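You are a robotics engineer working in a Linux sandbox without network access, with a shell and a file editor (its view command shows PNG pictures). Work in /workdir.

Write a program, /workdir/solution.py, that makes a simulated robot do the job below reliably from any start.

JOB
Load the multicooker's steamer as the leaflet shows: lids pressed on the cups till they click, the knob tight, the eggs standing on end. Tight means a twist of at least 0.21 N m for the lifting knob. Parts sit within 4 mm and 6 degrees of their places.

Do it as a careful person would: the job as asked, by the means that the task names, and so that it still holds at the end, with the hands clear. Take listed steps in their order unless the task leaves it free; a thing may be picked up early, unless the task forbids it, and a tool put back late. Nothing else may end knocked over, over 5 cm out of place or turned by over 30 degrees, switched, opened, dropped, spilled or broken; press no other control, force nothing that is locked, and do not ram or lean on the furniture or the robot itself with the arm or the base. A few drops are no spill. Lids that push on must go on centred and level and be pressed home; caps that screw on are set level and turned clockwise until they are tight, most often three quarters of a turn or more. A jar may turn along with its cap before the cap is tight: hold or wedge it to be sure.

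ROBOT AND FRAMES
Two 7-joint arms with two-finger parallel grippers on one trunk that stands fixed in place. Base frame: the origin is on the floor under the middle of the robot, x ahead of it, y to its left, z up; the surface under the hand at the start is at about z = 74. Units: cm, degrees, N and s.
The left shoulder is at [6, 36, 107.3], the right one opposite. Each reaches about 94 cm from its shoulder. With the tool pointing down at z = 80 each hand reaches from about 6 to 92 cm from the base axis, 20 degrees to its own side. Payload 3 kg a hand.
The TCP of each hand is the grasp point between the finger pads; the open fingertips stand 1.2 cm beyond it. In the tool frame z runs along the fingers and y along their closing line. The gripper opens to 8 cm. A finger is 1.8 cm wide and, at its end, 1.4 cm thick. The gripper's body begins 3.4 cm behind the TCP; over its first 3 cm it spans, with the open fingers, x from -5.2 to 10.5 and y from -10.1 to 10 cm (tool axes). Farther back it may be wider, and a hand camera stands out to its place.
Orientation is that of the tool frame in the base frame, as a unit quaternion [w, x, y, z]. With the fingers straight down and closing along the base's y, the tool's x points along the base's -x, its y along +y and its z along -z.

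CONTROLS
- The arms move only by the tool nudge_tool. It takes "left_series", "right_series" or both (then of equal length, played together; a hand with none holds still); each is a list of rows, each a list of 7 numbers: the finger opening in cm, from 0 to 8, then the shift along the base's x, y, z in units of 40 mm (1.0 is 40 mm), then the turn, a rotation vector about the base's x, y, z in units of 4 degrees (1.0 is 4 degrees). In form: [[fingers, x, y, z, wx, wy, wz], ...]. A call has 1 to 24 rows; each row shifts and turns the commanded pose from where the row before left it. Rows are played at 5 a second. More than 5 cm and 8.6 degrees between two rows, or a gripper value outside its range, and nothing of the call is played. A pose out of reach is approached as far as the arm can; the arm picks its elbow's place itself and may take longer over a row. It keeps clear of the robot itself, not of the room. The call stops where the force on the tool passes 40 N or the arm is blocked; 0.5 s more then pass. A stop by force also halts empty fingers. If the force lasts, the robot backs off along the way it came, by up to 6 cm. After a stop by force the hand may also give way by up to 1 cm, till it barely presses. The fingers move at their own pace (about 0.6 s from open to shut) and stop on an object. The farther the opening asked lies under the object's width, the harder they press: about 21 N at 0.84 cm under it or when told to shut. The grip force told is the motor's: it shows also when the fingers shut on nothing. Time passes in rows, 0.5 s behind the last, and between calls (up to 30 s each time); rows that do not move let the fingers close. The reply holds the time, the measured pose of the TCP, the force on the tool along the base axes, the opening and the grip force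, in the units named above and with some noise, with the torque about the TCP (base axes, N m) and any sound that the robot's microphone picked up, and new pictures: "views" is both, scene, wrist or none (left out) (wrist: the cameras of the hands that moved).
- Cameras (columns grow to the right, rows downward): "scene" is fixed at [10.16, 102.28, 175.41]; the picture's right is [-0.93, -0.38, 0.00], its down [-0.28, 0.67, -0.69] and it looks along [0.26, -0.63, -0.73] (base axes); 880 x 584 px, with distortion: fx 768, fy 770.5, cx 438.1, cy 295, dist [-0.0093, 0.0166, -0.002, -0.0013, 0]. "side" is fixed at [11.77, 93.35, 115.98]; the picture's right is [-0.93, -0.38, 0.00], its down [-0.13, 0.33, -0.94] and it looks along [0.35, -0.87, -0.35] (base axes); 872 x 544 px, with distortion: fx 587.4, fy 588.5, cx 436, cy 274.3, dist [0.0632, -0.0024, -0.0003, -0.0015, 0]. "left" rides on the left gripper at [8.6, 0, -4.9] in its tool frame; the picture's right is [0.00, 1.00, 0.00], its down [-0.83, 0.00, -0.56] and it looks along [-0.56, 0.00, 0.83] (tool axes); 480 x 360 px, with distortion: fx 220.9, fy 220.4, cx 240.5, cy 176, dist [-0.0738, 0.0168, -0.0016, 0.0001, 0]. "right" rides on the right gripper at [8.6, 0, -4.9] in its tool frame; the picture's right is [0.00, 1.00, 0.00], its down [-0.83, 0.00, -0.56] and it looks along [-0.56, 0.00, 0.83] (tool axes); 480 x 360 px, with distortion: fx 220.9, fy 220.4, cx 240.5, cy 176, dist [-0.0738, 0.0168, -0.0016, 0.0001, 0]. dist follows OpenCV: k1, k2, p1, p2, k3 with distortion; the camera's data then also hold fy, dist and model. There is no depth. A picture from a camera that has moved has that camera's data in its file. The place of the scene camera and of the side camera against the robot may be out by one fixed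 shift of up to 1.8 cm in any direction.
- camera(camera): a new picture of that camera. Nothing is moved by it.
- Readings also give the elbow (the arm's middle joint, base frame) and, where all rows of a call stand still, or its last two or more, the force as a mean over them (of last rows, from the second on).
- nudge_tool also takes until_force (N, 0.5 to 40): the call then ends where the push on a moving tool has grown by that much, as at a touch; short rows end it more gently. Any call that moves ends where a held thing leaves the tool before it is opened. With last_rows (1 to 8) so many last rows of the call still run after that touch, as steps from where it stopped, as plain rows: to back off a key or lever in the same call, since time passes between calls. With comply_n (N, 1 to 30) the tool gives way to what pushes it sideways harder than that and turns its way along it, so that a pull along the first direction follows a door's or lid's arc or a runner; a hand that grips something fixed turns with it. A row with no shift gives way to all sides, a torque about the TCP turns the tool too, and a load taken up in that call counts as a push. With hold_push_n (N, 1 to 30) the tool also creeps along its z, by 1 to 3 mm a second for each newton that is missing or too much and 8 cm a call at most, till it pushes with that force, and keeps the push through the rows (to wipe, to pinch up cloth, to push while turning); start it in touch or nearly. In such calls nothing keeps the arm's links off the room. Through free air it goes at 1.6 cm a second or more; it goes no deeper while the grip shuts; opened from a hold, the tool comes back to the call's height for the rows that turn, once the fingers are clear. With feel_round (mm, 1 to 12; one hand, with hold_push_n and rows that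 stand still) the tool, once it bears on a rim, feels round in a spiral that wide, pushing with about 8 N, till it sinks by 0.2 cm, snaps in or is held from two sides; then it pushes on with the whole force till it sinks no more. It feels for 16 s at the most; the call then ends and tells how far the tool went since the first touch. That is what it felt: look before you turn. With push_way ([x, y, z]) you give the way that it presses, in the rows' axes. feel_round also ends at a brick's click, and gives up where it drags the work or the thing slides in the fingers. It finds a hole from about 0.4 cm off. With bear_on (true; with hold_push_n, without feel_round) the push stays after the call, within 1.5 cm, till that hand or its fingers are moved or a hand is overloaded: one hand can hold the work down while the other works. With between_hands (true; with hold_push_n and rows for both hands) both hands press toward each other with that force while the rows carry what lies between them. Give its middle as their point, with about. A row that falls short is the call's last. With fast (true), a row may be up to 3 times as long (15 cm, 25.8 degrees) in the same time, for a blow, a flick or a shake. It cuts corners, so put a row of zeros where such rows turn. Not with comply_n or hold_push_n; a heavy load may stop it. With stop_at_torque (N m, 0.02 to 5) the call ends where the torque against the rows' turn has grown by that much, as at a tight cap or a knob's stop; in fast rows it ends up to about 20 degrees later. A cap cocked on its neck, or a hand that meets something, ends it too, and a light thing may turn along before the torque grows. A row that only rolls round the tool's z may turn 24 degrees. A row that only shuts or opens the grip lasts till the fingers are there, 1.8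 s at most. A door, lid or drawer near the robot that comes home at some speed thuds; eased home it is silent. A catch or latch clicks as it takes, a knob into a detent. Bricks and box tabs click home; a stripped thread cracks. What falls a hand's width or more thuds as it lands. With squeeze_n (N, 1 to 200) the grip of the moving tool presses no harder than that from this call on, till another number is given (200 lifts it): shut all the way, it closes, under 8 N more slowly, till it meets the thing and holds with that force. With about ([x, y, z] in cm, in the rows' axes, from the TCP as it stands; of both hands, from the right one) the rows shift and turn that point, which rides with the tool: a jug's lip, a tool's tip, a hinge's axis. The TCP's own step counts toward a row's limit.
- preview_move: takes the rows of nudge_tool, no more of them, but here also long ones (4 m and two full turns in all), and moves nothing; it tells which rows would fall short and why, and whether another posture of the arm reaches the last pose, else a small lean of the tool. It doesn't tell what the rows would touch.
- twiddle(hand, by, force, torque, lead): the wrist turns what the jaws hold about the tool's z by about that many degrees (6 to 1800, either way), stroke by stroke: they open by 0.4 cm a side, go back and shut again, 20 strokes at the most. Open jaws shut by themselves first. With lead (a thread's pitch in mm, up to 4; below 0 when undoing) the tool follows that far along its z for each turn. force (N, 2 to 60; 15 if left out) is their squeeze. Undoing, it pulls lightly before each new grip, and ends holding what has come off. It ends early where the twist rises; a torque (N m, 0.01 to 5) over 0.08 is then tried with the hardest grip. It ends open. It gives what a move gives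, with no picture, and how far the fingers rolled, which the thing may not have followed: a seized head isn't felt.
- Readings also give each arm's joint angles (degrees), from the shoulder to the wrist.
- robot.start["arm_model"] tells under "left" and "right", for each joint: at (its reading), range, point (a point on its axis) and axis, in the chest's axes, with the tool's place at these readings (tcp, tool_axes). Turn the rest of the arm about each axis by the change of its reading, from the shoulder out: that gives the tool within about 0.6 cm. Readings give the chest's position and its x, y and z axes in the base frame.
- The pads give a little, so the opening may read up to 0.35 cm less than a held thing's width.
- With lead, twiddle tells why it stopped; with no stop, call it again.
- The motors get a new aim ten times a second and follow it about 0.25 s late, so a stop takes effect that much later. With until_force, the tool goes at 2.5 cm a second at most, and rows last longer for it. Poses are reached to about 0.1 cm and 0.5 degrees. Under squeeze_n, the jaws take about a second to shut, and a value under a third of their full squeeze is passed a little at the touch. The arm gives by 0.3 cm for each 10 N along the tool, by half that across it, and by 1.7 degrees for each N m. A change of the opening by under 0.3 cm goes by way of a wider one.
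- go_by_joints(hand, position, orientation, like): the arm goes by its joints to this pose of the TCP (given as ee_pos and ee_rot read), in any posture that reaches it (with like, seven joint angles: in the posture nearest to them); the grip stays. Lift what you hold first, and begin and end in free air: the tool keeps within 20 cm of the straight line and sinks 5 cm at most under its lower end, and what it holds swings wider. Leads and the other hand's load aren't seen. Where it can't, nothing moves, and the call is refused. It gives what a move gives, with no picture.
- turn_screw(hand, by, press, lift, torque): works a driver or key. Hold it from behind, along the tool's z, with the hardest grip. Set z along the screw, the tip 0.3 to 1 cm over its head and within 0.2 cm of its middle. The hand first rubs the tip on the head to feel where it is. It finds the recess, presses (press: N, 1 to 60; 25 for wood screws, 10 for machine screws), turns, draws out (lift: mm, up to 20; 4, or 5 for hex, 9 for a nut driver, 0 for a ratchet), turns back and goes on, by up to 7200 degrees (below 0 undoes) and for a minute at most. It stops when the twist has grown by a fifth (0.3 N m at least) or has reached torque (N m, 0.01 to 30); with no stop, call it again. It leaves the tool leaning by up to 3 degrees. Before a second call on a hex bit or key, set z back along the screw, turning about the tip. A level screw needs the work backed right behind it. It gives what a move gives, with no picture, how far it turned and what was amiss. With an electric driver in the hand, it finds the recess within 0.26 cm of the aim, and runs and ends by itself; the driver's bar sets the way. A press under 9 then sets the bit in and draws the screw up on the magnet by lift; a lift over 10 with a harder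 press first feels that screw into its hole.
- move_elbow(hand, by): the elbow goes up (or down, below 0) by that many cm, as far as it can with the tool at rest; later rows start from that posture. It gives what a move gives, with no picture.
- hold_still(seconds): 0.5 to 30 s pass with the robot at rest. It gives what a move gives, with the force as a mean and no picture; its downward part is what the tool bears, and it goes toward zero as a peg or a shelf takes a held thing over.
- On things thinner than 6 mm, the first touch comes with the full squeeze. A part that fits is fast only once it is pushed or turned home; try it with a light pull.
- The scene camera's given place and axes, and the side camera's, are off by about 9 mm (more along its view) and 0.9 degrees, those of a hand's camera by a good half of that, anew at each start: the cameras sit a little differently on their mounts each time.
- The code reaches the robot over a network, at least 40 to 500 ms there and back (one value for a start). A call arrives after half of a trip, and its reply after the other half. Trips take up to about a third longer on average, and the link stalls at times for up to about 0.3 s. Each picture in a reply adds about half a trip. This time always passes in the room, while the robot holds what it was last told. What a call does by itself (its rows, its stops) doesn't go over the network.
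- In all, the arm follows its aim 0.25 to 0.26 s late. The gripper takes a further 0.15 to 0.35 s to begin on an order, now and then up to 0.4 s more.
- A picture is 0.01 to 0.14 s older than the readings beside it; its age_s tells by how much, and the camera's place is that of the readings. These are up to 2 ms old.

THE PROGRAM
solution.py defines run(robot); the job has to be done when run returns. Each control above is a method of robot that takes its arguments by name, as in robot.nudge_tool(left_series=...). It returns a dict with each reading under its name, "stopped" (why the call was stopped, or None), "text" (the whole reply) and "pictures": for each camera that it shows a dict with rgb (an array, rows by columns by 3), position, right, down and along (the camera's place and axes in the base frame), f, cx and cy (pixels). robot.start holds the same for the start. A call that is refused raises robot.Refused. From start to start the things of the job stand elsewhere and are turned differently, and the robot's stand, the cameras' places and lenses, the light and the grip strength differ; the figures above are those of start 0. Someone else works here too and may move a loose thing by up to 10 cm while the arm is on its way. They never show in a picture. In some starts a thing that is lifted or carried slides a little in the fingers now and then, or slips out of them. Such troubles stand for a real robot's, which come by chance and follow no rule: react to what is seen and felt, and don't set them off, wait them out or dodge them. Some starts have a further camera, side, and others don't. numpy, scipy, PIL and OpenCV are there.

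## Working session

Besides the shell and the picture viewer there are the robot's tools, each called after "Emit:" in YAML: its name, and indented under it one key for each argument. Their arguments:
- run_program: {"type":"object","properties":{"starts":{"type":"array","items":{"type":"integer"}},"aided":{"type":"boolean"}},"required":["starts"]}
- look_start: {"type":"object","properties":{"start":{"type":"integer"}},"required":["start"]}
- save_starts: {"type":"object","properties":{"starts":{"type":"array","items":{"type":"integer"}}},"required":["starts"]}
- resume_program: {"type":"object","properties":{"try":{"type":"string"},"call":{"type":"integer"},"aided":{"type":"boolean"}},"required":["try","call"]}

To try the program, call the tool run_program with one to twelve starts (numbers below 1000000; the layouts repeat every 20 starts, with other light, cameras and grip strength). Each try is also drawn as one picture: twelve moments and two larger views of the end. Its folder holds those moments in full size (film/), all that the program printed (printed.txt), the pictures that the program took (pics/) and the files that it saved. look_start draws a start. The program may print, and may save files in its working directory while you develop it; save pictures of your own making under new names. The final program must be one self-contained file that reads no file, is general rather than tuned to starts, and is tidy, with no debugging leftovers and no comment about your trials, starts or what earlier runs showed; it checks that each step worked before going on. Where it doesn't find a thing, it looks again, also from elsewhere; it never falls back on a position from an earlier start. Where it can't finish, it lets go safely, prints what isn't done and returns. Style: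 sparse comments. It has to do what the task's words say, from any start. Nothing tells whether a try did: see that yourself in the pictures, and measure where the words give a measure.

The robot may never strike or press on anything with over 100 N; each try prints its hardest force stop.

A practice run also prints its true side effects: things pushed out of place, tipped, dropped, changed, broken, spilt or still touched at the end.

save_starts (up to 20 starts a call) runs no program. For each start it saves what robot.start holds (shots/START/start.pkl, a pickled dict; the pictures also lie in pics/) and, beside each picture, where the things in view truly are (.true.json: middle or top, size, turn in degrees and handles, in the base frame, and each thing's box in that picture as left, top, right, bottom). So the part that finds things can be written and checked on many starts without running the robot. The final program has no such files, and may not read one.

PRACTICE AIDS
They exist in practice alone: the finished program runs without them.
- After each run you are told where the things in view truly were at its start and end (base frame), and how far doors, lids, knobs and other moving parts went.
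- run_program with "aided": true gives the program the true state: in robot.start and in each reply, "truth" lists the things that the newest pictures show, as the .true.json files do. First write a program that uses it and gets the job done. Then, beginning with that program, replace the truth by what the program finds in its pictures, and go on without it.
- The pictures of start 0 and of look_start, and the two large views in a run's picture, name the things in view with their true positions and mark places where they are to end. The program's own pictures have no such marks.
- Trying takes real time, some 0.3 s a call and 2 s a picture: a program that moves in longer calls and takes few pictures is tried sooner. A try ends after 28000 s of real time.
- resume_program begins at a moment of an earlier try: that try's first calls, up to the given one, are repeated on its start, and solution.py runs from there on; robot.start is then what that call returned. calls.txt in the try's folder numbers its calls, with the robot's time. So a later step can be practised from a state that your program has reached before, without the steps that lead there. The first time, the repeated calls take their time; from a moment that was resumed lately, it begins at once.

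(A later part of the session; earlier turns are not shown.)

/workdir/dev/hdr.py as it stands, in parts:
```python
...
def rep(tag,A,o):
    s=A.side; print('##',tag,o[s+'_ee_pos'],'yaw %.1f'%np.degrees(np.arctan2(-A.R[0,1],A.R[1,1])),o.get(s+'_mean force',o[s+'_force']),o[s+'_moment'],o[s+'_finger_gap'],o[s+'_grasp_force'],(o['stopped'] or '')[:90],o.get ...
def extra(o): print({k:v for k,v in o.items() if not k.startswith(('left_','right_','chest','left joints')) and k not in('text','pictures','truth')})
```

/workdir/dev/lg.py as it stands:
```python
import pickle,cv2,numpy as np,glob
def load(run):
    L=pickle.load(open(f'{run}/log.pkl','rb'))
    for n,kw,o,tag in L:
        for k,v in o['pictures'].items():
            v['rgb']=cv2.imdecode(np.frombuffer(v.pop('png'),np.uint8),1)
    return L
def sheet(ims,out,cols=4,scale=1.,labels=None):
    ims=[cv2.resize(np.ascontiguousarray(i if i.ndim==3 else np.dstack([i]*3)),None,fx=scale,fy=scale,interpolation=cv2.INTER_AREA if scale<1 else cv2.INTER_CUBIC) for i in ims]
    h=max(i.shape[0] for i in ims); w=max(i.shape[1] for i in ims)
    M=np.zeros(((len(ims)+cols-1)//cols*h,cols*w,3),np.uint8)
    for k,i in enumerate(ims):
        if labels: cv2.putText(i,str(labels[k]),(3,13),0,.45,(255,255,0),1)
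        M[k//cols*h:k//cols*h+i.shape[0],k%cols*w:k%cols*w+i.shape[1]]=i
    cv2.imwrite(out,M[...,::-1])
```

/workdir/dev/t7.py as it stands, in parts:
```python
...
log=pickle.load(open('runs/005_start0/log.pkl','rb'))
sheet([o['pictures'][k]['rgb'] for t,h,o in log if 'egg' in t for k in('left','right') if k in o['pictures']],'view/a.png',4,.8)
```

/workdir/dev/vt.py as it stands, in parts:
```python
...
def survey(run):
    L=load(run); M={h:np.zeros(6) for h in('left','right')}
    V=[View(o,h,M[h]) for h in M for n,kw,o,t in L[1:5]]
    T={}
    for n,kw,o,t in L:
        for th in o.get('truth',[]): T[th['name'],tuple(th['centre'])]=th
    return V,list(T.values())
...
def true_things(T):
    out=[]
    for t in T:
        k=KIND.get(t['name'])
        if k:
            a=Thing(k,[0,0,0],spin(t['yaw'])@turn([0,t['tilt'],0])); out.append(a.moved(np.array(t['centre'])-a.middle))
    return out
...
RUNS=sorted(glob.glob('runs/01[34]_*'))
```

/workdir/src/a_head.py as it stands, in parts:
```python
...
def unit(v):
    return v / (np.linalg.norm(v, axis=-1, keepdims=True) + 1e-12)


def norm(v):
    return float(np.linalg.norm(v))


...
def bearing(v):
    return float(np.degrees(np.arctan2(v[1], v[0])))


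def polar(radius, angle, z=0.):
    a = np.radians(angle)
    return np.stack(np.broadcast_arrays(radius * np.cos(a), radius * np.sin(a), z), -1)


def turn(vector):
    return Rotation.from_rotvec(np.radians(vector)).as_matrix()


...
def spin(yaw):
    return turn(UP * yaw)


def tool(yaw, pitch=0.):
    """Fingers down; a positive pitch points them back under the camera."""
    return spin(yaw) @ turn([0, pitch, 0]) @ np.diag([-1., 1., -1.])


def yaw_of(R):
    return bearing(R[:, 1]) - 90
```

View /workdir/view/a.png

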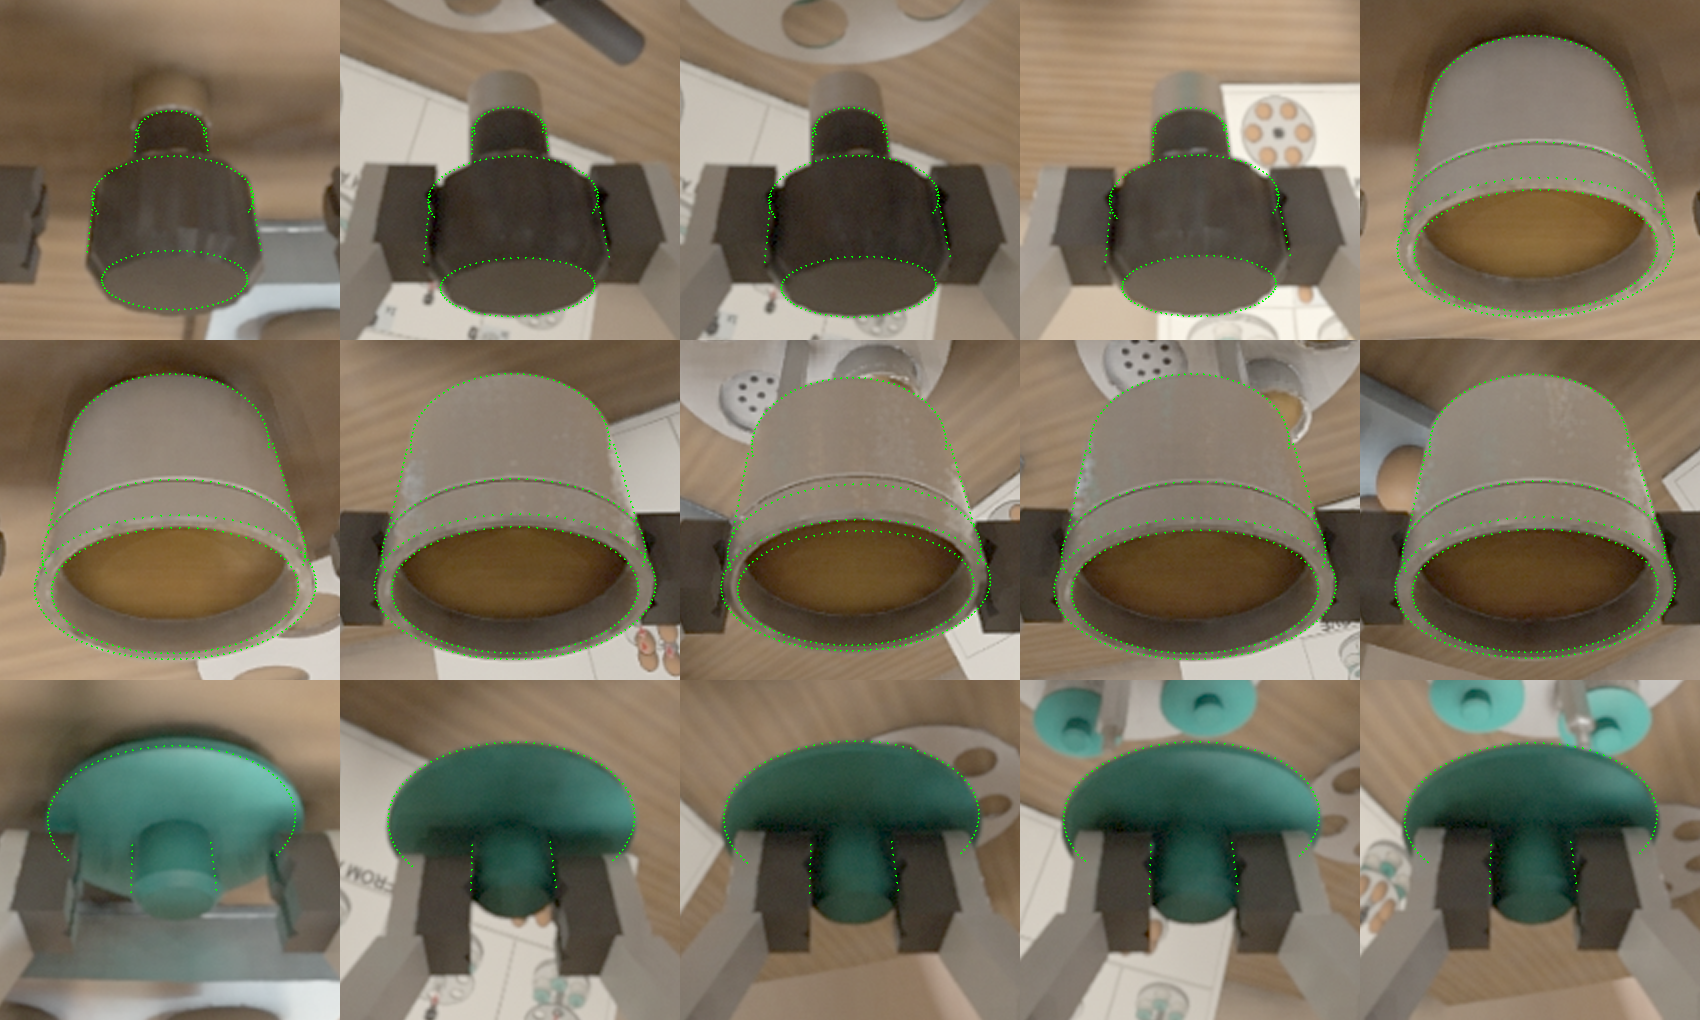

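```bash
cd /workdir; cat > src/b_vision.py <<'E'

# ---------------------------------------------------------------- the parts

SEATS = polar(5.6, 45 + 90 * np.arange(4), .4)
DOTS = (SEATS[:, None] + np.vstack([[0, 0, 0], polar(1.4, 45 * np.arange(8))])).reshape(-1, 3)
HOLES = polar(6.2, 60 * np.arange(6))
EGG_RADII, EGG_MIDDLE = np.array([2.2, 2.2, 2.85]), np.array([0, 0, 2.85])
SYMMETRY = {'base': 90, 'rack': 60}

# Stacked cylinders (radius, from, to), measured from the foot.
SOLIDS = {
    'base': [(9.2, 0, 1.6), (.65, 1.6, 10.2), (.25, 10.2, 11.4)],
    'cup': [(2.65, 0, 4.2)],
    'lid': [(2.33, 0, .5), (2.75, .5, .8), (.8, .8, 2.3)],
    'sleeve': [(1.25, 0, 6.8)],
    'rack': [(9., 0, .4), (1.4, .4, 2.)],
    'knob': [(.87, 0, 2.8), (1.55, 2.8, 4.1), (1.3, 4.1, 4.4)],
    'egg': [(1.2, 0, 5.7), (1.65, .45, 5.25), (2., .95, 4.75), (2.2, 1.65, 4.05)],
}
# Circular edges (x, y, z, radius, face); face is 1 on a top, -1 on a bottom, 0 on a wall.
RINGS = {
    'base': [(0, 0, 1.6, 9.2, 1)] + [(x, y, 1.6, 2.75, 1) for x, y, _ in SEATS],
    'cup': [(0, 0, 4.2, 2.65, 1), (0, 0, 4.2, 2.33, 1), (0, 0, 3.48, 2.65, 0), (0, 0, .29, 2.58, -1)],
    'lid': [(0, 0, .62, 2.74, 1), (0, 0, 2.25, .76, 1)],
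    'sleeve': [(0, 0, 6.8, 1.25, 1), (0, 0, 6.8, .85, 1), (0, 0, 0, 1.25, -1)],
    'rack': [(0, 0, .4, 9., 1), (0, 0, 2., 1.42, 1)] + [(x, y, .4, 1.78, 1) for x, y, _ in HOLES],
    'knob': [(0, 0, 4.4, 1.3, 1), (0, 0, 2.85, 1.56, -1), (0, 0, 1.15, .78, 0), (0, 0, 0, .87, -1)],
}
SIDES = {
    'base': [(.65, 1.6, 10.2)],
    'cup': [(2.62, .5, 4.2)],
    'lid': [(.82, .9, 2.2)],
    'sleeve': [(1.25, 0, 6.8)],
    'rack': [],
    'knob': [(.8, 1.1, 2.3), (1.55, 2.85, 4.1)],
}
# Redness and blueness against the table's, and their spread.
TINTS = {
    'base': (-.2, .23, .12), 'rack': (-.2, .22, .12), 'knob': (-.2, .22, .12), 'sleeve': (-.2, .22, .12),
    'cup': (.1, -.34, .13), 'lid': (-1.1, .18, .35), 'egg': (.12, -.17, .08),
    'tray': (-.45, .42, .13), 'leaflet': (-.19, .18, .1),
}
# Where that colour shows: a circle's radius and height.
SWATCHES = {'base': (8.8, 1.6), 'rack': (3.2, .4), 'cup': (.8, 3.7), 'lid': (1.9, .8), 'sleeve': (.5, 3.4),
            'knob': (.7, 3.4), 'egg': (1., 2.85)}


class Thing:
    def __init__(self, kind, p, R=np.eye(3), load=()):
        self.kind, self.p, self.R, self.load = kind, np.array(p, float), R, list(load)
        self.score = 0.

    def world(self, local):
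        return self.p + np.asarray(local, float) @ self.R.T

    def local(self, points):
        return (points - self.p) @ self.R

    def carrying(self, other):
        """Takes a thing from this one's frame to the robot's."""
        return Thing(other.kind, self.world(other.p), self.R @ other.R)

    def relative(self, other):
        return Thing(other.kind, self.local(other.p), self.R.T @ other.R)

    def parts(self):
        return [Thing(self.kind, self.p, self.R)] + [self.carrying(thing) for thing in self.load]

    @property
    def height(self):
        return max(top for _, _, top in SOLIDS[self.kind])

    @property
    def radius(self):
        return max(r for r, _, _ in SOLIDS[self.kind])

    @property
    def middle(self):
        return self.world(UP * self.height / 2)

    @property
    def tilt(self):
        return float(np.degrees(np.arccos(np.clip(self.R[2, 2], -1, 1))))

    def moved(self, shift, rotation=(0, 0, 0)):
        Q = turn(rotation)
        return Thing(self.kind, self.middle + shift + Q @ (self.p - self.middle), Q @ self.R, self.load)

    def swatch(self):
        radius, z = SWATCHES[self.kind]
        return self.world(polar(radius, np.arange(0, 360, 45), z))

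    def own_edges(self, eye, spacing):
        e = self.local(eye)
        if self.kind == 'egg':
            e = (e - EGG_MIDDLE) / EGG_RADII
            a = unit(np.cross(e, [.31, .95, .03]))
            b = unit(np.cross(e, a))
            c = polar(1, np.linspace(0, 360, int(15 / spacing), endpoint=False))
            P = e / (e @ e) + np.sqrt(max(1 - 1 / (e @ e), 0)) * (c[:, :1] * a + c[:, 1:2] * b)
            T = c[:, :1] * b - c[:, 1:2] * a
            return self.world(P * EGG_RADII + EGG_MIDDLE), unit(T * EGG_RADII) @ self.R.T
        P, T = [], []
        for x, y, z, r, face in RINGS[self.kind]:
            out = polar(1, np.linspace(0, 360, max(6, int(6.3 * r / spacing)), endpoint=False))
            out = out[(out @ (e - [x, y, z]) > r) | (face * (e[2] - z) > 0)]
            P.append(out * r + [x, y, z])
            T.append(np.cross(UP, out))
        for r, low, high in SIDES[self.kind]:
            if norm(e[:2]) > 1.5 * r:
                z = np.arange(low + spacing / 2, high, spacing)
                for sign in (-1, 1):
                    P.append(polar(r, bearing(e) + sign * np.degrees(np.arccos(r / norm(e[:2]))), z))
                    T.append(np.tile(UP, (len(z), 1)))
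        return self.world(np.vstack(P)), np.vstack(T) @ self.R.T

    def outline(self, eye, spacing, others=()):
        """Points and tangents of the edges in sight from eye."""
        parts, found = self.parts(), []
        for part in parts:
            P, T = part.own_edges(eye, spacing)
            seen = np.ones(len(P), bool) if part.kind == 'egg' else ~part.hides(P, eye, -.15)
            for other in parts + list(others):
                if other is not part:
                    seen &= ~other.hides(P, eye, -.02)
            found.append((P[seen], T[seen]))
        return tuple(np.vstack(a) for a in zip(*found))

    def hides(self, points, eye, margin):
        a = self.local(points)
        d = self.local(eye) - a
        dd, ad = (d[:, :2] ** 2).sum(1) + 1e-9, (a[:, :2] * d[:, :2]).sum(1)
        hidden = np.zeros(len(a), bool)
        for r, low, high in SOLIDS[self.kind]:
            root = np.sqrt(np.maximum(ad ** 2 - dd * ((a[:, :2] ** 2).sum(1) - (r + margin) ** 2), 0))
            slab = (np.array([[low - margin], [high + margin]]) - a[:, 2]) / (d[:, 2] + 1e-9)
            enter = np.maximum(np.maximum((-ad - root) / dd, slab.min(0)), 0)
            hidden |= np.minimum(np.minimum((-ad + root) / dd, slab.max(0)), 1) > enter + 1e-6
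        return hidden

    def columns(self):
        """Upright cylinders (x, y, radius, top) that cover the thing."""
        lean, found = np.sin(np.radians(self.tilt)), []
        for r, low, high in SOLIDS[self.kind]:
            for z in np.linspace(high, low, 1 + int(2 * (high - low) * lean)):
                x, y, level = self.world(UP * z)
                found.append((x, y, max(r, .7), level + r * lean))
        return np.array(found)

    def skin(self):
        return self.world(np.vstack([polar(r, np.linspace(0, 360, 8 + int(5 * r)), z)
                                     for r, low, high in SOLIDS[self.kind] for z in (low, high)]))


# ---------------------------------------------------------------- seeing

CAMERA_AT = np.array([8.6, 0, -4.86])
CAMERA_AXES = Rotation.from_matrix([[0, -.8263, -.5632], [1, 0, 0], [0, -.5632, .8263]]).as_matrix()


def grid(xs, ys, zs):
    return np.stack(np.meshgrid(xs, ys, zs, indexing='ij'), -1).reshape(-1, 3).astype(float)


def sample(image, uv):
    flat = np.ascontiguousarray(uv, np.float32).reshape(len(uv), -1, 2)
    return cv2.remap(image, flat, None, cv2.INTER_LINEAR).reshape(uv.shape[:-1] + image.shape[2:])


class View:
    """A wrist picture. mount: the camera's shift and turn on its holder; wood: the table's colour in it."""

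    def __init__(self, reply, side, mount, wood):
        picture = reply['pictures'][side]
        self.reply, self.side, self.wood, self.likenesses = reply, side, wood, {}
        self.focal = np.float32([picture['f'], picture.get('fy', picture['f'])])
        self.centre = np.float32([picture['cx'], picture['cy']])
        self.dist = [float(k) for k in picture.get('dist', np.zeros(5))]
        axes = Rotation.from_matrix(np.array([picture[k] for k in ('right', 'down', 'along')]).T).as_matrix()
        self.tool = Thing('tool', reply[side + '_ee_pos'], axes @ CAMERA_AXES.T)
        self.eye, self.R = self.tool.world(CAMERA_AT) + axes @ mount[:3], axes @ turn(mount[3:])

    def project(self, points):
        q = (points - self.eye.astype(points.dtype)) @ self.R.astype(points.dtype)
        depth = np.maximum(q[..., 2], .4 * np.hypot(q[..., 0], q[..., 1]) + .01)
        x, y = q[..., 0] / depth, q[..., 1] / depth
        k1, k2, p1, p2, k3 = self.dist
        rr = x * x + y * y
        gain = 1 + rr * (k1 + rr * (k2 + rr * k3)) + 2 * (p1 * y + p2 * x)
        return np.stack([x * gain + p2 * rr, y * gain + p1 * rr], -1) * self.focal + self.centre

    def pixel(self, point):
        return norm(point - self.eye) / float(self.focal[0])

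    @cached_property
    def rgb(self):
        return self.reply['pictures'][self.side]['rgb'].astype(np.float32)

    @cached_property
    def clear(self):
        """1 where neither the border nor a finger is in the way."""
        mask = np.zeros(self.rgb.shape[:2], np.float32)
        mask[3:-8, 3:-3] = 1
        half = self.reply[self.side + '_finger_gap'] / 2
        for sign in (-1, 1):
            cuts = [grid((-x, x), (sign * (half + inner), sign * (half + outer)), [z]) for x, inner, outer, z in
                    ((1, -.1, 1.5, 1.25), (1.1, -.1, 1.7, -.7), (1.2, .6, 2.8, -2.4), (1.3, .2, 2.9, -3.6))]
            for a, b in zip(cuts, cuts[1:]):
                uv = self.project(self.tool.world(np.vstack([a, b])))
                cv2.fillConvexPoly(mask, cv2.convexHull(uv.round().astype(np.int32)), 0)
        return mask

    @cached_property
    def colour(self):
        """Log brightness, redness and blueness."""
        r, g, b = np.log(cv2.GaussianBlur(self.rgb, (0, 0), .7) + 6).transpose(2, 0, 1)
        return np.dstack([(r + g + b) / 3, cv2.GaussianBlur(r - g, (0, 0), .7), cv2.GaussianBlur(b - g, (0, 0), .7)])

    @cached_property
    def edges(self):
        """Edge direction as a doubled angle, scaled by how distinct the edge is, and the clear mask."""
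        image = self.colour * np.float32([1, 1.5, 1.5])
        gx, gy = (cv2.Sobel(image, -1, a, 1 - a, scale=1 / 8) for a in (1, 0))
        power = (gx * gx + gy * gy).sum(2) + .05 ** 2
        field = np.dstack([(gx * gx - gy * gy).sum(2) / power, 2 * (gx * gy).sum(2) / power, np.ones_like(power)])
        return field * self.clear[..., None]

    def likeness(self, kind):
        """How much each pixel has the kind's colour, and the clear mask."""
        if kind not in self.likenesses:
            light, red, blue = (self.colour - self.wood).transpose(2, 0, 1)
            u, v, spread = TINTS[kind]
            like = np.exp(-.5 * ((red - u) ** 2 + (blue - v) ** 2) / spread ** 2)
            if kind in ('sleeve', 'knob'):
                like = np.maximum(like * np.clip(1.5 - 3 * light, 0, 1), np.clip(-1 - 2 * light, 0, 1))
            self.likenesses[kind] = np.dstack([like * self.clear, self.clear]).astype(np.float32)
        return self.likenesses[kind]

    def contour(self, thing, others=(), spacing=None):
        """The thing's edge points in sight, with their pixels and the edge normals there."""
        P, T = thing.outline(self.eye, spacing or max(2.5 * self.pixel(thing.middle), thing.radius / 25), others)
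        uv = self.project(P)
        return P, uv, unit(self.project(P + .01 * T) - uv)[:, ::-1] * [1, -1]


def doubled(n):
    return np.stack([n[:, 0] ** 2 - n[:, 1] ** 2, 2 * n[:, 0] * n[:, 1]], -1)


def tint(kind, views, points):
    """How much the points of each row have the kind's colour."""
    total = sum(sample(view.likeness(kind), view.project(points)).mean(1) for view in views)
    return total[:, 0] / np.maximum(total[:, 1], .3)


def agreement(thing, views, others=()):
    """How well the pictures show the thing's edges: near 0 for nothing, near 1 for all."""
    total = count = whole = 0
    for view in views:
        P, uv, n = view.contour(thing, others)
        if len(P):
            e = sample(view.edges, uv)
            total, count, whole = total + (e[:, :2] * doubled(n)).sum(), count + e[:, 2].sum(), max(whole, len(P))
    return float(total / max(count + .1 * whole, .5 * whole, 1))


def scan(template, views, centre, span, count):
    """The best places for a thing of this height and attitude within span of centre."""
    low, high, side, z = centre[:2] - span, centre[:2] + span, 24, template.middle[2]
    step = 1.8 * min(view.pixel(np.r_[centre[:2], z]) for view in views)
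    step = min(step, .32)
    xs, ys = (a + step * np.arange(side * int((b - a) / step / side + 1)) for a, b in zip(low, high))
    score = np.zeros((len(xs), len(ys)))
    offsets = grid(*[(np.arange(side) - (side - 1) / 2) * step] * 2, [0]).astype(np.float32)
    fields = [cv2.GaussianBlur(view.edges, (0, 0), .8) for view in views]
    for i in range(0, len(xs), side):
        for j in range(0, len(ys), side):
            here = template.moved(np.array([xs[i:i + side].mean(), ys[j:j + side].mean(), z]) - template.middle)
            colour = tint(here.kind, views, offsets[:, None] + here.swatch().astype(np.float32))
            likely = np.nonzero(colour > .25)[0]
            if not len(likely):
                continue
            total, seen = np.zeros((2, side * side))
            for view, field in zip(views, fields):
                if sample(view.clear, view.project(here.middle + offsets[::25])).any() or here.radius > 5:
                    P, _, n = view.contour(here, spacing=.2 + here.radius / 7)
                    e = sample(field, view.project(offsets[likely, None] + P.astype(np.float32)))
                    total[likely] += (e[..., :2] * doubled(n)).sum(2).mean(1)
                    seen[likely] += e[..., 2].mean(1)
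            block = total / np.maximum(seen + .3, 1) * np.minimum(2 * colour, 1)
            score[i:i + side, j:j + side] = block.reshape(side, side)
    i, j = np.nonzero((score == ndimage.maximum_filter(score, int(2.5 / step) | 1)) & (score > .08))
    best = np.argsort(-score[i, j])[:count]
    return [template.moved(np.array([xs[i[k]], ys[j[k]], z]) - template.middle) for k in best]


def edge_offsets(view, uv, n, reach):
    """For each pixel the distance along n to the most likely edge, and a weight."""
    t = np.arange(-reach - 2, reach + 2.01, .25)
    path = uv[:, None] + t[None, :, None] * n[:, None]
    along = n[:, None, ::-1] * [1, -1]
    profile = sum(sample(view.rgb, path + k * along) for k in (-1, 0, 1)) / 3
    slope = np.linalg.norm(ndimage.gaussian_filter1d(profile, 2.4, axis=1, order=1), axis=2) * 4
    contrast = slope / (ndimage.gaussian_filter1d(profile.mean(2), 4, axis=1) + 10)
    peak = np.zeros(slope.shape, bool)
    peak[:, 1:-1] = (slope[:, 1:-1] > slope[:, :-2]) & (slope[:, 1:-1] >= slope[:, 2:])
    strength = contrast ** 2 / (contrast ** 2 + .12 ** 2)
    merit = peak * (np.abs(t) <= reach) * strength * np.exp(-.5 * (t / reach) ** 2)
    rows, k = np.arange(len(uv)), merit.argmax(1).clip(1, len(t) - 2)
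    a, b, c = (slope[rows, k + d] for d in (-1, 0, 1))
    offset = t[k] + .125 * np.clip((c - a) / np.maximum(2 * b - a - c, 1e-6), -1, 1)
    return offset, (merit[rows, k] > 0) * strength[rows, k] * (sample(view.clear, path[:, 8:-8:4]).min(1) > .99)


def fit(thing, views, slack, others=(), frame=np.eye(3), reaches=(3, 2, 1.5, 1.5)):
    """Lays the thing's edges on the pictures'. slack: how far it may be off, along and about frame's axes."""
    slack, x, now = np.array(slack, float), np.zeros(6), thing
    for reach in reaches:
        rows, misses, weights = [np.zeros((0, 6))], [[]], [[]]
        for view in views:
            P, uv, n = view.contour(now, others)
            if len(P):
                offset, weight = edge_offsets(view, uv, n, reach)
                pull = np.stack([((view.project(P + .01 * axis) - uv) * n).sum(1) / .01 for axis in frame.T], 1)
                rows.append(np.c_[pull, np.radians(np.cross((P - now.middle) @ frame, pull))] * slack)
                misses.append(offset)
                weights.append(weight / 4)
        J, miss, weight = np.vstack(rows), np.concatenate(misses), np.concatenate(weights)
        step = np.zeros(6)
        for width in np.geomspace(reach, .6, 6):
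            w = weight / (1 + ((miss - J @ step) / width) ** 2)
            step = np.linalg.solve(J.T @ (J * w[:, None]) + np.eye(6), J.T @ (miss * w) - x)
        x += step
        now = thing.moved(frame @ (x * slack)[:3], frame @ (x * slack)[3:])
    now.score = agreement(now, views, others)
    return now


def best_of(things, views, others=()):
    return max(things, key=lambda thing: agreement(thing, views, others))


def flat_map(kind, views, z):
    """The kind's colour on a level plane, one cell a centimetre from x = 10, y = -80."""
    points = grid(np.arange(10, 121), np.arange(-80, 81), [z])
    return tint(kind, views, points[:, None]).reshape(111, 161).astype(np.float32)


def find_patch(image, yaws, inside, outside):
    """Place and yaw at which a flat map is high on the points inside and low on those outside."""
    best = (.25, None, None)
    for yaw in yaws:
        kernel = np.zeros((61, 61), np.float32)
        for points, sign in ((inside, 1), (outside, -1)):
            i, j, _ = ((points @ spin(yaw).T).round().astype(int) + 30).T
            np.add.at(kernel, (i, j), sign / len(points))
        score = cv2.filter2D(image, -1, kernel, borderType=cv2.BORDER_CONSTANT)
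        i, j = np.unravel_index(score.argmax(), score.shape)
        if score[i, j] > best[0]:
            best = (score[i, j], np.array([i + 10., j - 80., 0]), yaw)
    return best[1:]


def find_tray(views, table):
    area = grid(np.arange(-12, 12.1, .5), np.arange(-8.5, 8.6, .5), [0])
    within = (np.abs(area[:, :2]) < [10.3, 6.9]).all(1)
    p, yaw = find_patch(flat_map('tray', views, table + 2), range(0, 180, 3), area[within], area[~within])
    return None if p is None else Thing('tray', p + UP * table, spin(yaw))


def find_leaflet(views, table):
    area = grid(np.arange(-3, 3.1, .5), np.arange(-24, 24.1, .5), [0])
    within = (area[:, 0] >= 0) & (np.abs(area[:, 1]) < 21)
    p, yaw = find_patch(flat_map('leaflet', views, table + .7), range(-60, 61, 2), area[within], area[~within])
    return None if p is None else Thing('leaflet', p + UP * table, spin(yaw))


def dark_dots(view, size):
    light = view.colour[..., 0]
    blob = cv2.GaussianBlur(light, (0, 0), 1.2 * size) - cv2.GaussianBlur(light, (0, 0), .55 * size)
    y, x = np.nonzero((blob == ndimage.maximum_filter(blob, 5)) & (blob > .07) & (view.clear > 0))

    def top(a, b, c):
        return (c - a) / (2 * np.maximum(2 * b - a - c, 1e-6))
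    return np.c_[x + top(blob[y, x - 1], blob[y, x], blob[y, x + 1]),
                 y + top(blob[y - 1, x], blob[y, x], blob[y + 1, x])]


def pair_dots(expected, seen, search, tolerance):
    offsets = seen[None] - expected[:, None]
    shifts = np.vstack([[0, 0], offsets[np.linalg.norm(offsets, axis=2) < search]])
    apart = max((np.linalg.norm(offsets - shift, axis=2) for shift in shifts),
                key=lambda d: np.clip(1 - (d.min(1) / tolerance) ** 2, 0, 1).sum())
    near = apart.min(1) < tolerance
    return near, seen[apart.argmin(1)[near]]


def calibrate(views, base, base_slack):
    """The camera's mounting error and the base's pose, from the drain holes. Also tells whether they fit."""
    def unpack(x):
        return [View(v.reply, v.side, x[:6], v.wood) for v in views], base.moved(x[6:9], UP * x[9])

    def misses(x):
        cameras, at = unpack(x)
        return np.concatenate([(camera.project(at.world(DOTS[near])) - seen).ravel()
                               for camera, (near, seen) in zip(cameras, pairs)] + [.2 * x / slack])

    slack, x = np.r_[[.5] * 3, [.6] * 3, np.array([1, 1, 1, 3]) * base_slack], np.zeros(10)
    dots = [np.vstack([[-99, -99], dark_dots(view, .28 / view.pixel(base.p))]) for view in views]
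    for search, tolerance in ((28, 3.5), (12, 2.5), (0, 1.5), (0, 1)):
        cameras, at = unpack(x)
        pairs = [pair_dots(c.project(at.world(DOTS)), d, search, tolerance) for c, d in zip(cameras, dots)]
        x = least_squares(misses, x, loss='cauchy', f_scale=tolerance / 3).x
    good = np.median([near.sum() for near, _ in pairs]) >= 16 and np.median(np.abs(misses(x))) < .25
    return x[:6], unpack(x)[1], good


def hexagon_agreement(base, views):
    """How well the post shows a hexagon with a corner on the base's x axis."""
    corners = polar(.69, 60 * np.arange(7), 10.1)
    along = np.repeat(np.diff(corners, axis=0), 5, 0)
    P = base.world(np.repeat(corners[:6], 5, 0) + along * np.tile(np.linspace(.15, .85, 5), 6)[:, None])
    total = 0
    for view in views:
        uv = view.project(P)
        n = unit(view.project(P + .01 * along @ base.R.T) - uv)[:, ::-1] * [1, -1]
        total += (sample(view.edges, uv)[:, :2] * doubled(n)).sum(1).mean()
    return total

E
cat > dev/t11.py <<'E'
exec(open('dev/vt.py').read())
np.set_printoptions(precision=2,suppress=True,linewidth=150)
log=pickle.load(open('runs/004_start0/log.pkl','rb'))
W=np.float32([4.48,.28,-.31])
base=Thing('base',[50.4,4.5,74],spin(-43))
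for h in('left','right'):
    V=[View(o,h,np.zeros(6),W) for t,hh,o in log if hh==h and t in('base','post')][:10]
    t0=time.time(); m,base,good=calibrate(V[:5],base,1 if h=='left' else .02); print(m,base.p,yaw_of(base.R),good,time.time()-t0)
    V=[View(v.reply,h,m,W) for v in V]
    for v in V:
        f=fit(base,[v],[.5,.5,0,0,0,1])
        print('  elev %.0f dist %.0f hex %.2f %.2f'%(np.degrees(np.arcsin(unit(v.eye-base.world(UP*10))[2])),norm(v.eye-base.world(UP*10)),hexagon_agreement(base,[v]),hexagon_agreement(base.moved(0,UP*90),[v])),f.p-base.p,'%.2f %.2f'%(yaw_of(f.R)-yaw_of(base.R),f.score))
for run in RUNS:
    L=load(run); V=[View(o,h,np.zeros(6),W) for h in('left','right') for n,kw,o,t in L[1:5]]
    T=true_things(survey(run)[1])
    for vs in(V[:4],V[4:]):
        G=grid(np.arange(30,70,1.),np.arange(-35,45,1.),[74])
        ref=np.median(np.vstack([sample(v.colour,v.project(G))[sample(v.clear,v.project(G))>.99] for v in vs]),0)
        for v in vs: v.wood=ref
    tr=find_tray(V,74); lf=find_leaflet(V,74)
    E=[t for t in T if t.kind=='egg' and t.p[2]>74.5]
    print(run[5:],'tray',tr and (tr.p[:2],round(yaw_of(tr.R))%180,np.abs(tr.local(np.array([e.p for e in E]))).max(0)[:2]),round(yaw_of(E[0].R))%180,'leaflet',lf and (lf.p[:2],round(yaw_of(lf.R))))
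E
sed -i 's/View(o,h,M\[h\])/View(o,h,M[h],np.float32([4.48,.28,-.31]))/' dev/vt.py; python3 dev/t11.py
```

```text
[-0.45  0.06  0.2   0.05  0.06  0.04] [49.82  4.04 73.98] -41.651403949281686 True 1.1786894798278809
  elev 88 dist 15 hex 0.75 0.49 [-0.01  0.    0.  ] -0.58 0.73
  elev 42 dist 17 hex 0.23 0.12 [-0.02  0.    0.  ] 0.10 0.76
  elev 42 dist 16 hex 0.04 -0.06 [-0.01 -0.01  0.  ] -0.07 0.77
  elev 76 dist 12 hex 0.53 0.27 [-0.   -0.01  0.  ] 0.61 0.73
  elev 56 dist 16 hex 0.28 0.20 [0.   0.02 0.  ] 0.24 0.79
  elev 58 dist 22 hex 0.28 0.17 [-0.01 -0.01  0.  ] 0.09 0.78
  elev 68 dist 13 hex -0.03 -0.06 [-0.01 -0.    0.  ] -0.56 0.75
  elev 42 dist 16 hex 0.11 0.05 [-0.    0.01  0.  ] -0.08 0.71
  elev 20 dist 20 hex 0.08 -0.04 [-0.02  0.    0.  ] 0.04 0.70
  elev 88 dist 13 hex 0.78 0.45 [-0.01 -0.04  0.  ] -0.14 0.76
[-0.54 -0.51  0.71 -0.47 -0.82  0.23] [49.81  4.05 73.99] -41.62162269974608 True 1.22171950340271
  elev 86 dist 14 hex 0.72 0.50 [-0.01  0.    0.  ] -0.74 0.70
  elev 40 dist 16 hex 0.05 -0.03 [-0.02  0.    0.  ] -0.14 0.73
  elev 39 dist 16 hex 0.27 0.25 [-0.02 -0.04  0.  ] -0.01 0.76
  elev 72 dist 11 hex 0.49 0.37 [ 0.   -0.01  0.  ] -0.70 0.72
  elev 53 dist 15 hex 0.13 0.17 [ 0.   -0.01  0.  ] -0.12 0.79
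  elev 53 dist 15 hex 0.25 0.15 [0.02 0.03 0.  ] -0.35 0.72
013_start0 tray None 89 leaflet (array([71., 11.]), -2)
013_start1 tray None 78 leaflet (array([70., 11.]), 2)
013_start2 tray None 121 leaflet (array([76.,  9.]), -4)
013_start3 tray None 90 leaflet (array([64.,  5.]), -6)
013_start4 tray None 98 leaflet (array([81., -6.]), -2)
013_start5 tray None 89 leaflet (array([67., 18.]), -2)
013_start6 tray None 90 leaflet (array([76., 22.]), 2)
013_start7 tray None 110 leaflet (array([71.,  6.]), -4)
013_start8 tray None 64 leaflet (array([70., -4.]), 2)
013_start9 tray None 77 leaflet (array([69.,  5.]), 2)
014_start10 tray None 80 leaflet (array([85., -3.]), -2)
014_start12 tray (array([ 76., -10.]), 93, array([7.5 , 4.95])) 86 leaflet (array([96., 18.]), -2)
014_start13 tray None 111 leaflet (array([ 69., -11.]), -2)
014_start15 tray None 87 leaflet (array([84., 21.]), -2)
014_start17 tray None 95 leaflet (array([81.,  3.]), 2)
014_start31 tray None 90 leaflet (array([71., -3.]), -2)
```

```bash
cd /workdir; cat > dev/t12.py <<'E'
exec(open('dev/vt.py').read())
np.set_printoptions(precision=2,suppress=True,linewidth=150)
W=np.float32([4.48,.28,-.31])
for run in RUNS:
    L=load(run); V=[View(o,h,np.zeros(6),W) for h in('left','right') for n,kw,o,t in L[1:5]]
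    T=true_things(survey(run)[1])
    for vs in(V[:4],V[4:]):
        G=grid(np.arange(30,70,1.),np.arange(-35,45,1.),[74])
        ref=np.median(np.vstack([sample(v.colour,v.project(G))[sample(v.clear,v.project(G))>.99] for v in vs]),0)
        for v in vs: v.wood=ref
    E=[t for t in T if t.kind=='egg' and t.p[2]>74.5]
    E.sort(key=lambda e:(round(e.local(E[0].p)[1]/3),)); c=np.mean([e.p for e in E],0)
    tr=find_tray(V,74); lf=find_leaflet(V,74)
    P=Thing('tray',np.r_[c[:2],76],E[0].R).world(grid(np.arange(-9,9,.5),np.arange(-6,6,.5),[0]))
    C=np.vstack([(sample(v.colour,v.project(P))-v.wood)[sample(v.clear,v.project(P))>.99] for v in V[4:]]); C=C[C[:,2]>.2]
    print(run[5:],np.median(C,0),C.std(0),tr and (tr.p[:2],round(yaw_of(tr.R))%180,np.abs(tr.local(np.array([e.p for e in E]))).max(0)[:2]),round(yaw_of(E[0].R))%180,lf and (lf.p[:2],round(yaw_of(lf.R))))
E
sed -i "s/np.arange(-12, 12.1, .5), np.arange(-8.5, 8.6, .5)/np.arange(-12.25, 12.3, .5), np.arange(-8.75, 8.8, .5)/; s/np.arange(-3, 3.1, .5), np.arange(-24, 24.1, .5)/np.arange(-2.75, 3, .5), np.arange(-23.75, 24, .5)/" src/b_vision.py; python3 dev/t12.py | head -5;  sed -i "s/'tray': (-.45, .42, .13)/'tray': (-.4, .37, .13)/; s/best = (.25, None, None)/best = (.15, None, None)/" src/b_vision.py;  python3 dev/t12.py
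```

```text
Traceback (most recent call last):
  File "/workdir/dev/t12.py", line 12, in <module>
    E.sort(key=lambda e:(round(e.local(E[0].p)[1]/3),)); c=np.mean([e.p for e in E],0)
    ~~~~~~^^^^^^^^^^^^^^^^^^^^^^^^^^^^^^^^^^^^^^^^^^^^^
  File "/workdir/dev/t12.py", line 12, in <lambda>
    E.sort(key=lambda e:(round(e.local(E[0].p)[1]/3),)); c=np.mean([e.p for e in E],0)
                                       ~^^^
IndexError: list index out of range
Traceback (most recent call last):
  File "/workdir/dev/t12.py", line 12, in <module>
    E.sort(key=lambda e:(round(e.local(E[0].p)[1]/3),)); c=np.mean([e.p for e in E],0)
    ~~~~~~^^^^^^^^^^^^^^^^^^^^^^^^^^^^^^^^^^^^^^^^^^^^^
  File "/workdir/dev/t12.py", line 12, in <lambda>
    E.sort(key=lambda e:(round(e.local(E[0].p)[1]/3),)); c=np.mean([e.p for e in E],0)
                                       ~^^^
IndexError: list index out of range
```

```bash
cd /workdir; sed -i 's/    E.sort(key=lambda e:(round(e.local(E\[0\].p)\[1\]\/3),)); c=/    c=/' dev/t12.py; python3 dev/t12.py
```

```text
013_start0 [ 0.24 -0.33  0.33] [0.43 0.06 0.04] (array([ 49., -25.]), 87, array([7.48, 3.73])) 89 (array([71., 11.]), -2)
013_start1 [ 0.42 -0.33  0.33] [0.31 0.05 0.04] (array([ 54., -15.]), 78, array([6.9 , 3.71])) 78 (array([70., 11.]), 2)
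013_start2 [ 0.16 -0.32  0.31] [0.38 0.05 0.04] (array([ 59., -21.]), 120, array([7.67, 3.63])) 121 (array([76.,  9.]), -4)
013_start3 [ 0.48 -0.31  0.29] [0.33 0.04 0.03] (array([ 52., -12.]), 93, array([6.99, 3.95])) 90 (array([63.,  3.]), -6)
013_start4 [ 0.36 -0.33  0.32] [0.33 0.05 0.04] (array([ 64., -18.]), 99, array([6.91, 3.97])) 98 (array([80., -7.]), -2)
013_start5 [ 0.36 -0.34  0.32] [0.38 0.05 0.04] (array([ 57., -18.]), 87, array([7.28, 3.64])) 89 (array([67., 18.]), -2)
013_start6 [ 0.43 -0.34  0.31] [0.33 0.05 0.03] (array([ 61., -16.]), 93, array([6.95, 4.05])) 90 (array([76., 22.]), 2)
013_start7 [ 0.31 -0.34  0.32] [0.32 0.05 0.04] (array([ 57., -20.]), 108, array([7.27, 3.72])) 110 (array([71.,  6.]), -4)
013_start8 [ 0.29 -0.33  0.31] [0.34 0.05 0.03] (array([ 55., -21.]), 66, array([6.9, 3.7])) 64 (array([70., -3.]), 2)
013_start9 [ 0.29 -0.32  0.3 ] [0.32 0.04 0.03] (array([ 55., -24.]), 78, array([7.08, 3.65])) 77 (array([69.,  5.]), 2)
014_start10 [ 0.35 -0.35  0.34] [0.4  0.06 0.04] (array([ 67., -20.]), 93, array([20.32,  6.33])) 80 (array([85., -3.]), -2)
014_start12 [ 0.53 -0.37  0.37] [0.24 0.06 0.04] (array([ 76., -10.]), 93, array([7.5 , 4.95])) 86 (array([95., 18.]), -2)
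014_start13 [ 0.35 -0.34  0.33] [0.33 0.06 0.05] (array([ 55., -18.]), 108, array([7.29, 4.67])) 111 (array([ 69., -11.]), -2)
014_start15 [ 0.35 -0.33  0.32] [0.32 0.06 0.04] (array([ 64., -11.]), 87, array([10.18,  4.44])) 87 (array([84., 21.]), -2)
014_start17 [ 0.45 -0.34  0.31] [0.29 0.04 0.03] (array([ 61., -12.]), 96, array([7.53, 4.05])) 95 (array([80.,  4.]), 2)
014_start31 [ 0.43 -0.33  0.32] [0.43 0.05 0.04] (array([ 51., -21.]), 90, array([6.8, 3.7])) 90 (array([71., -4.]), -2)
```

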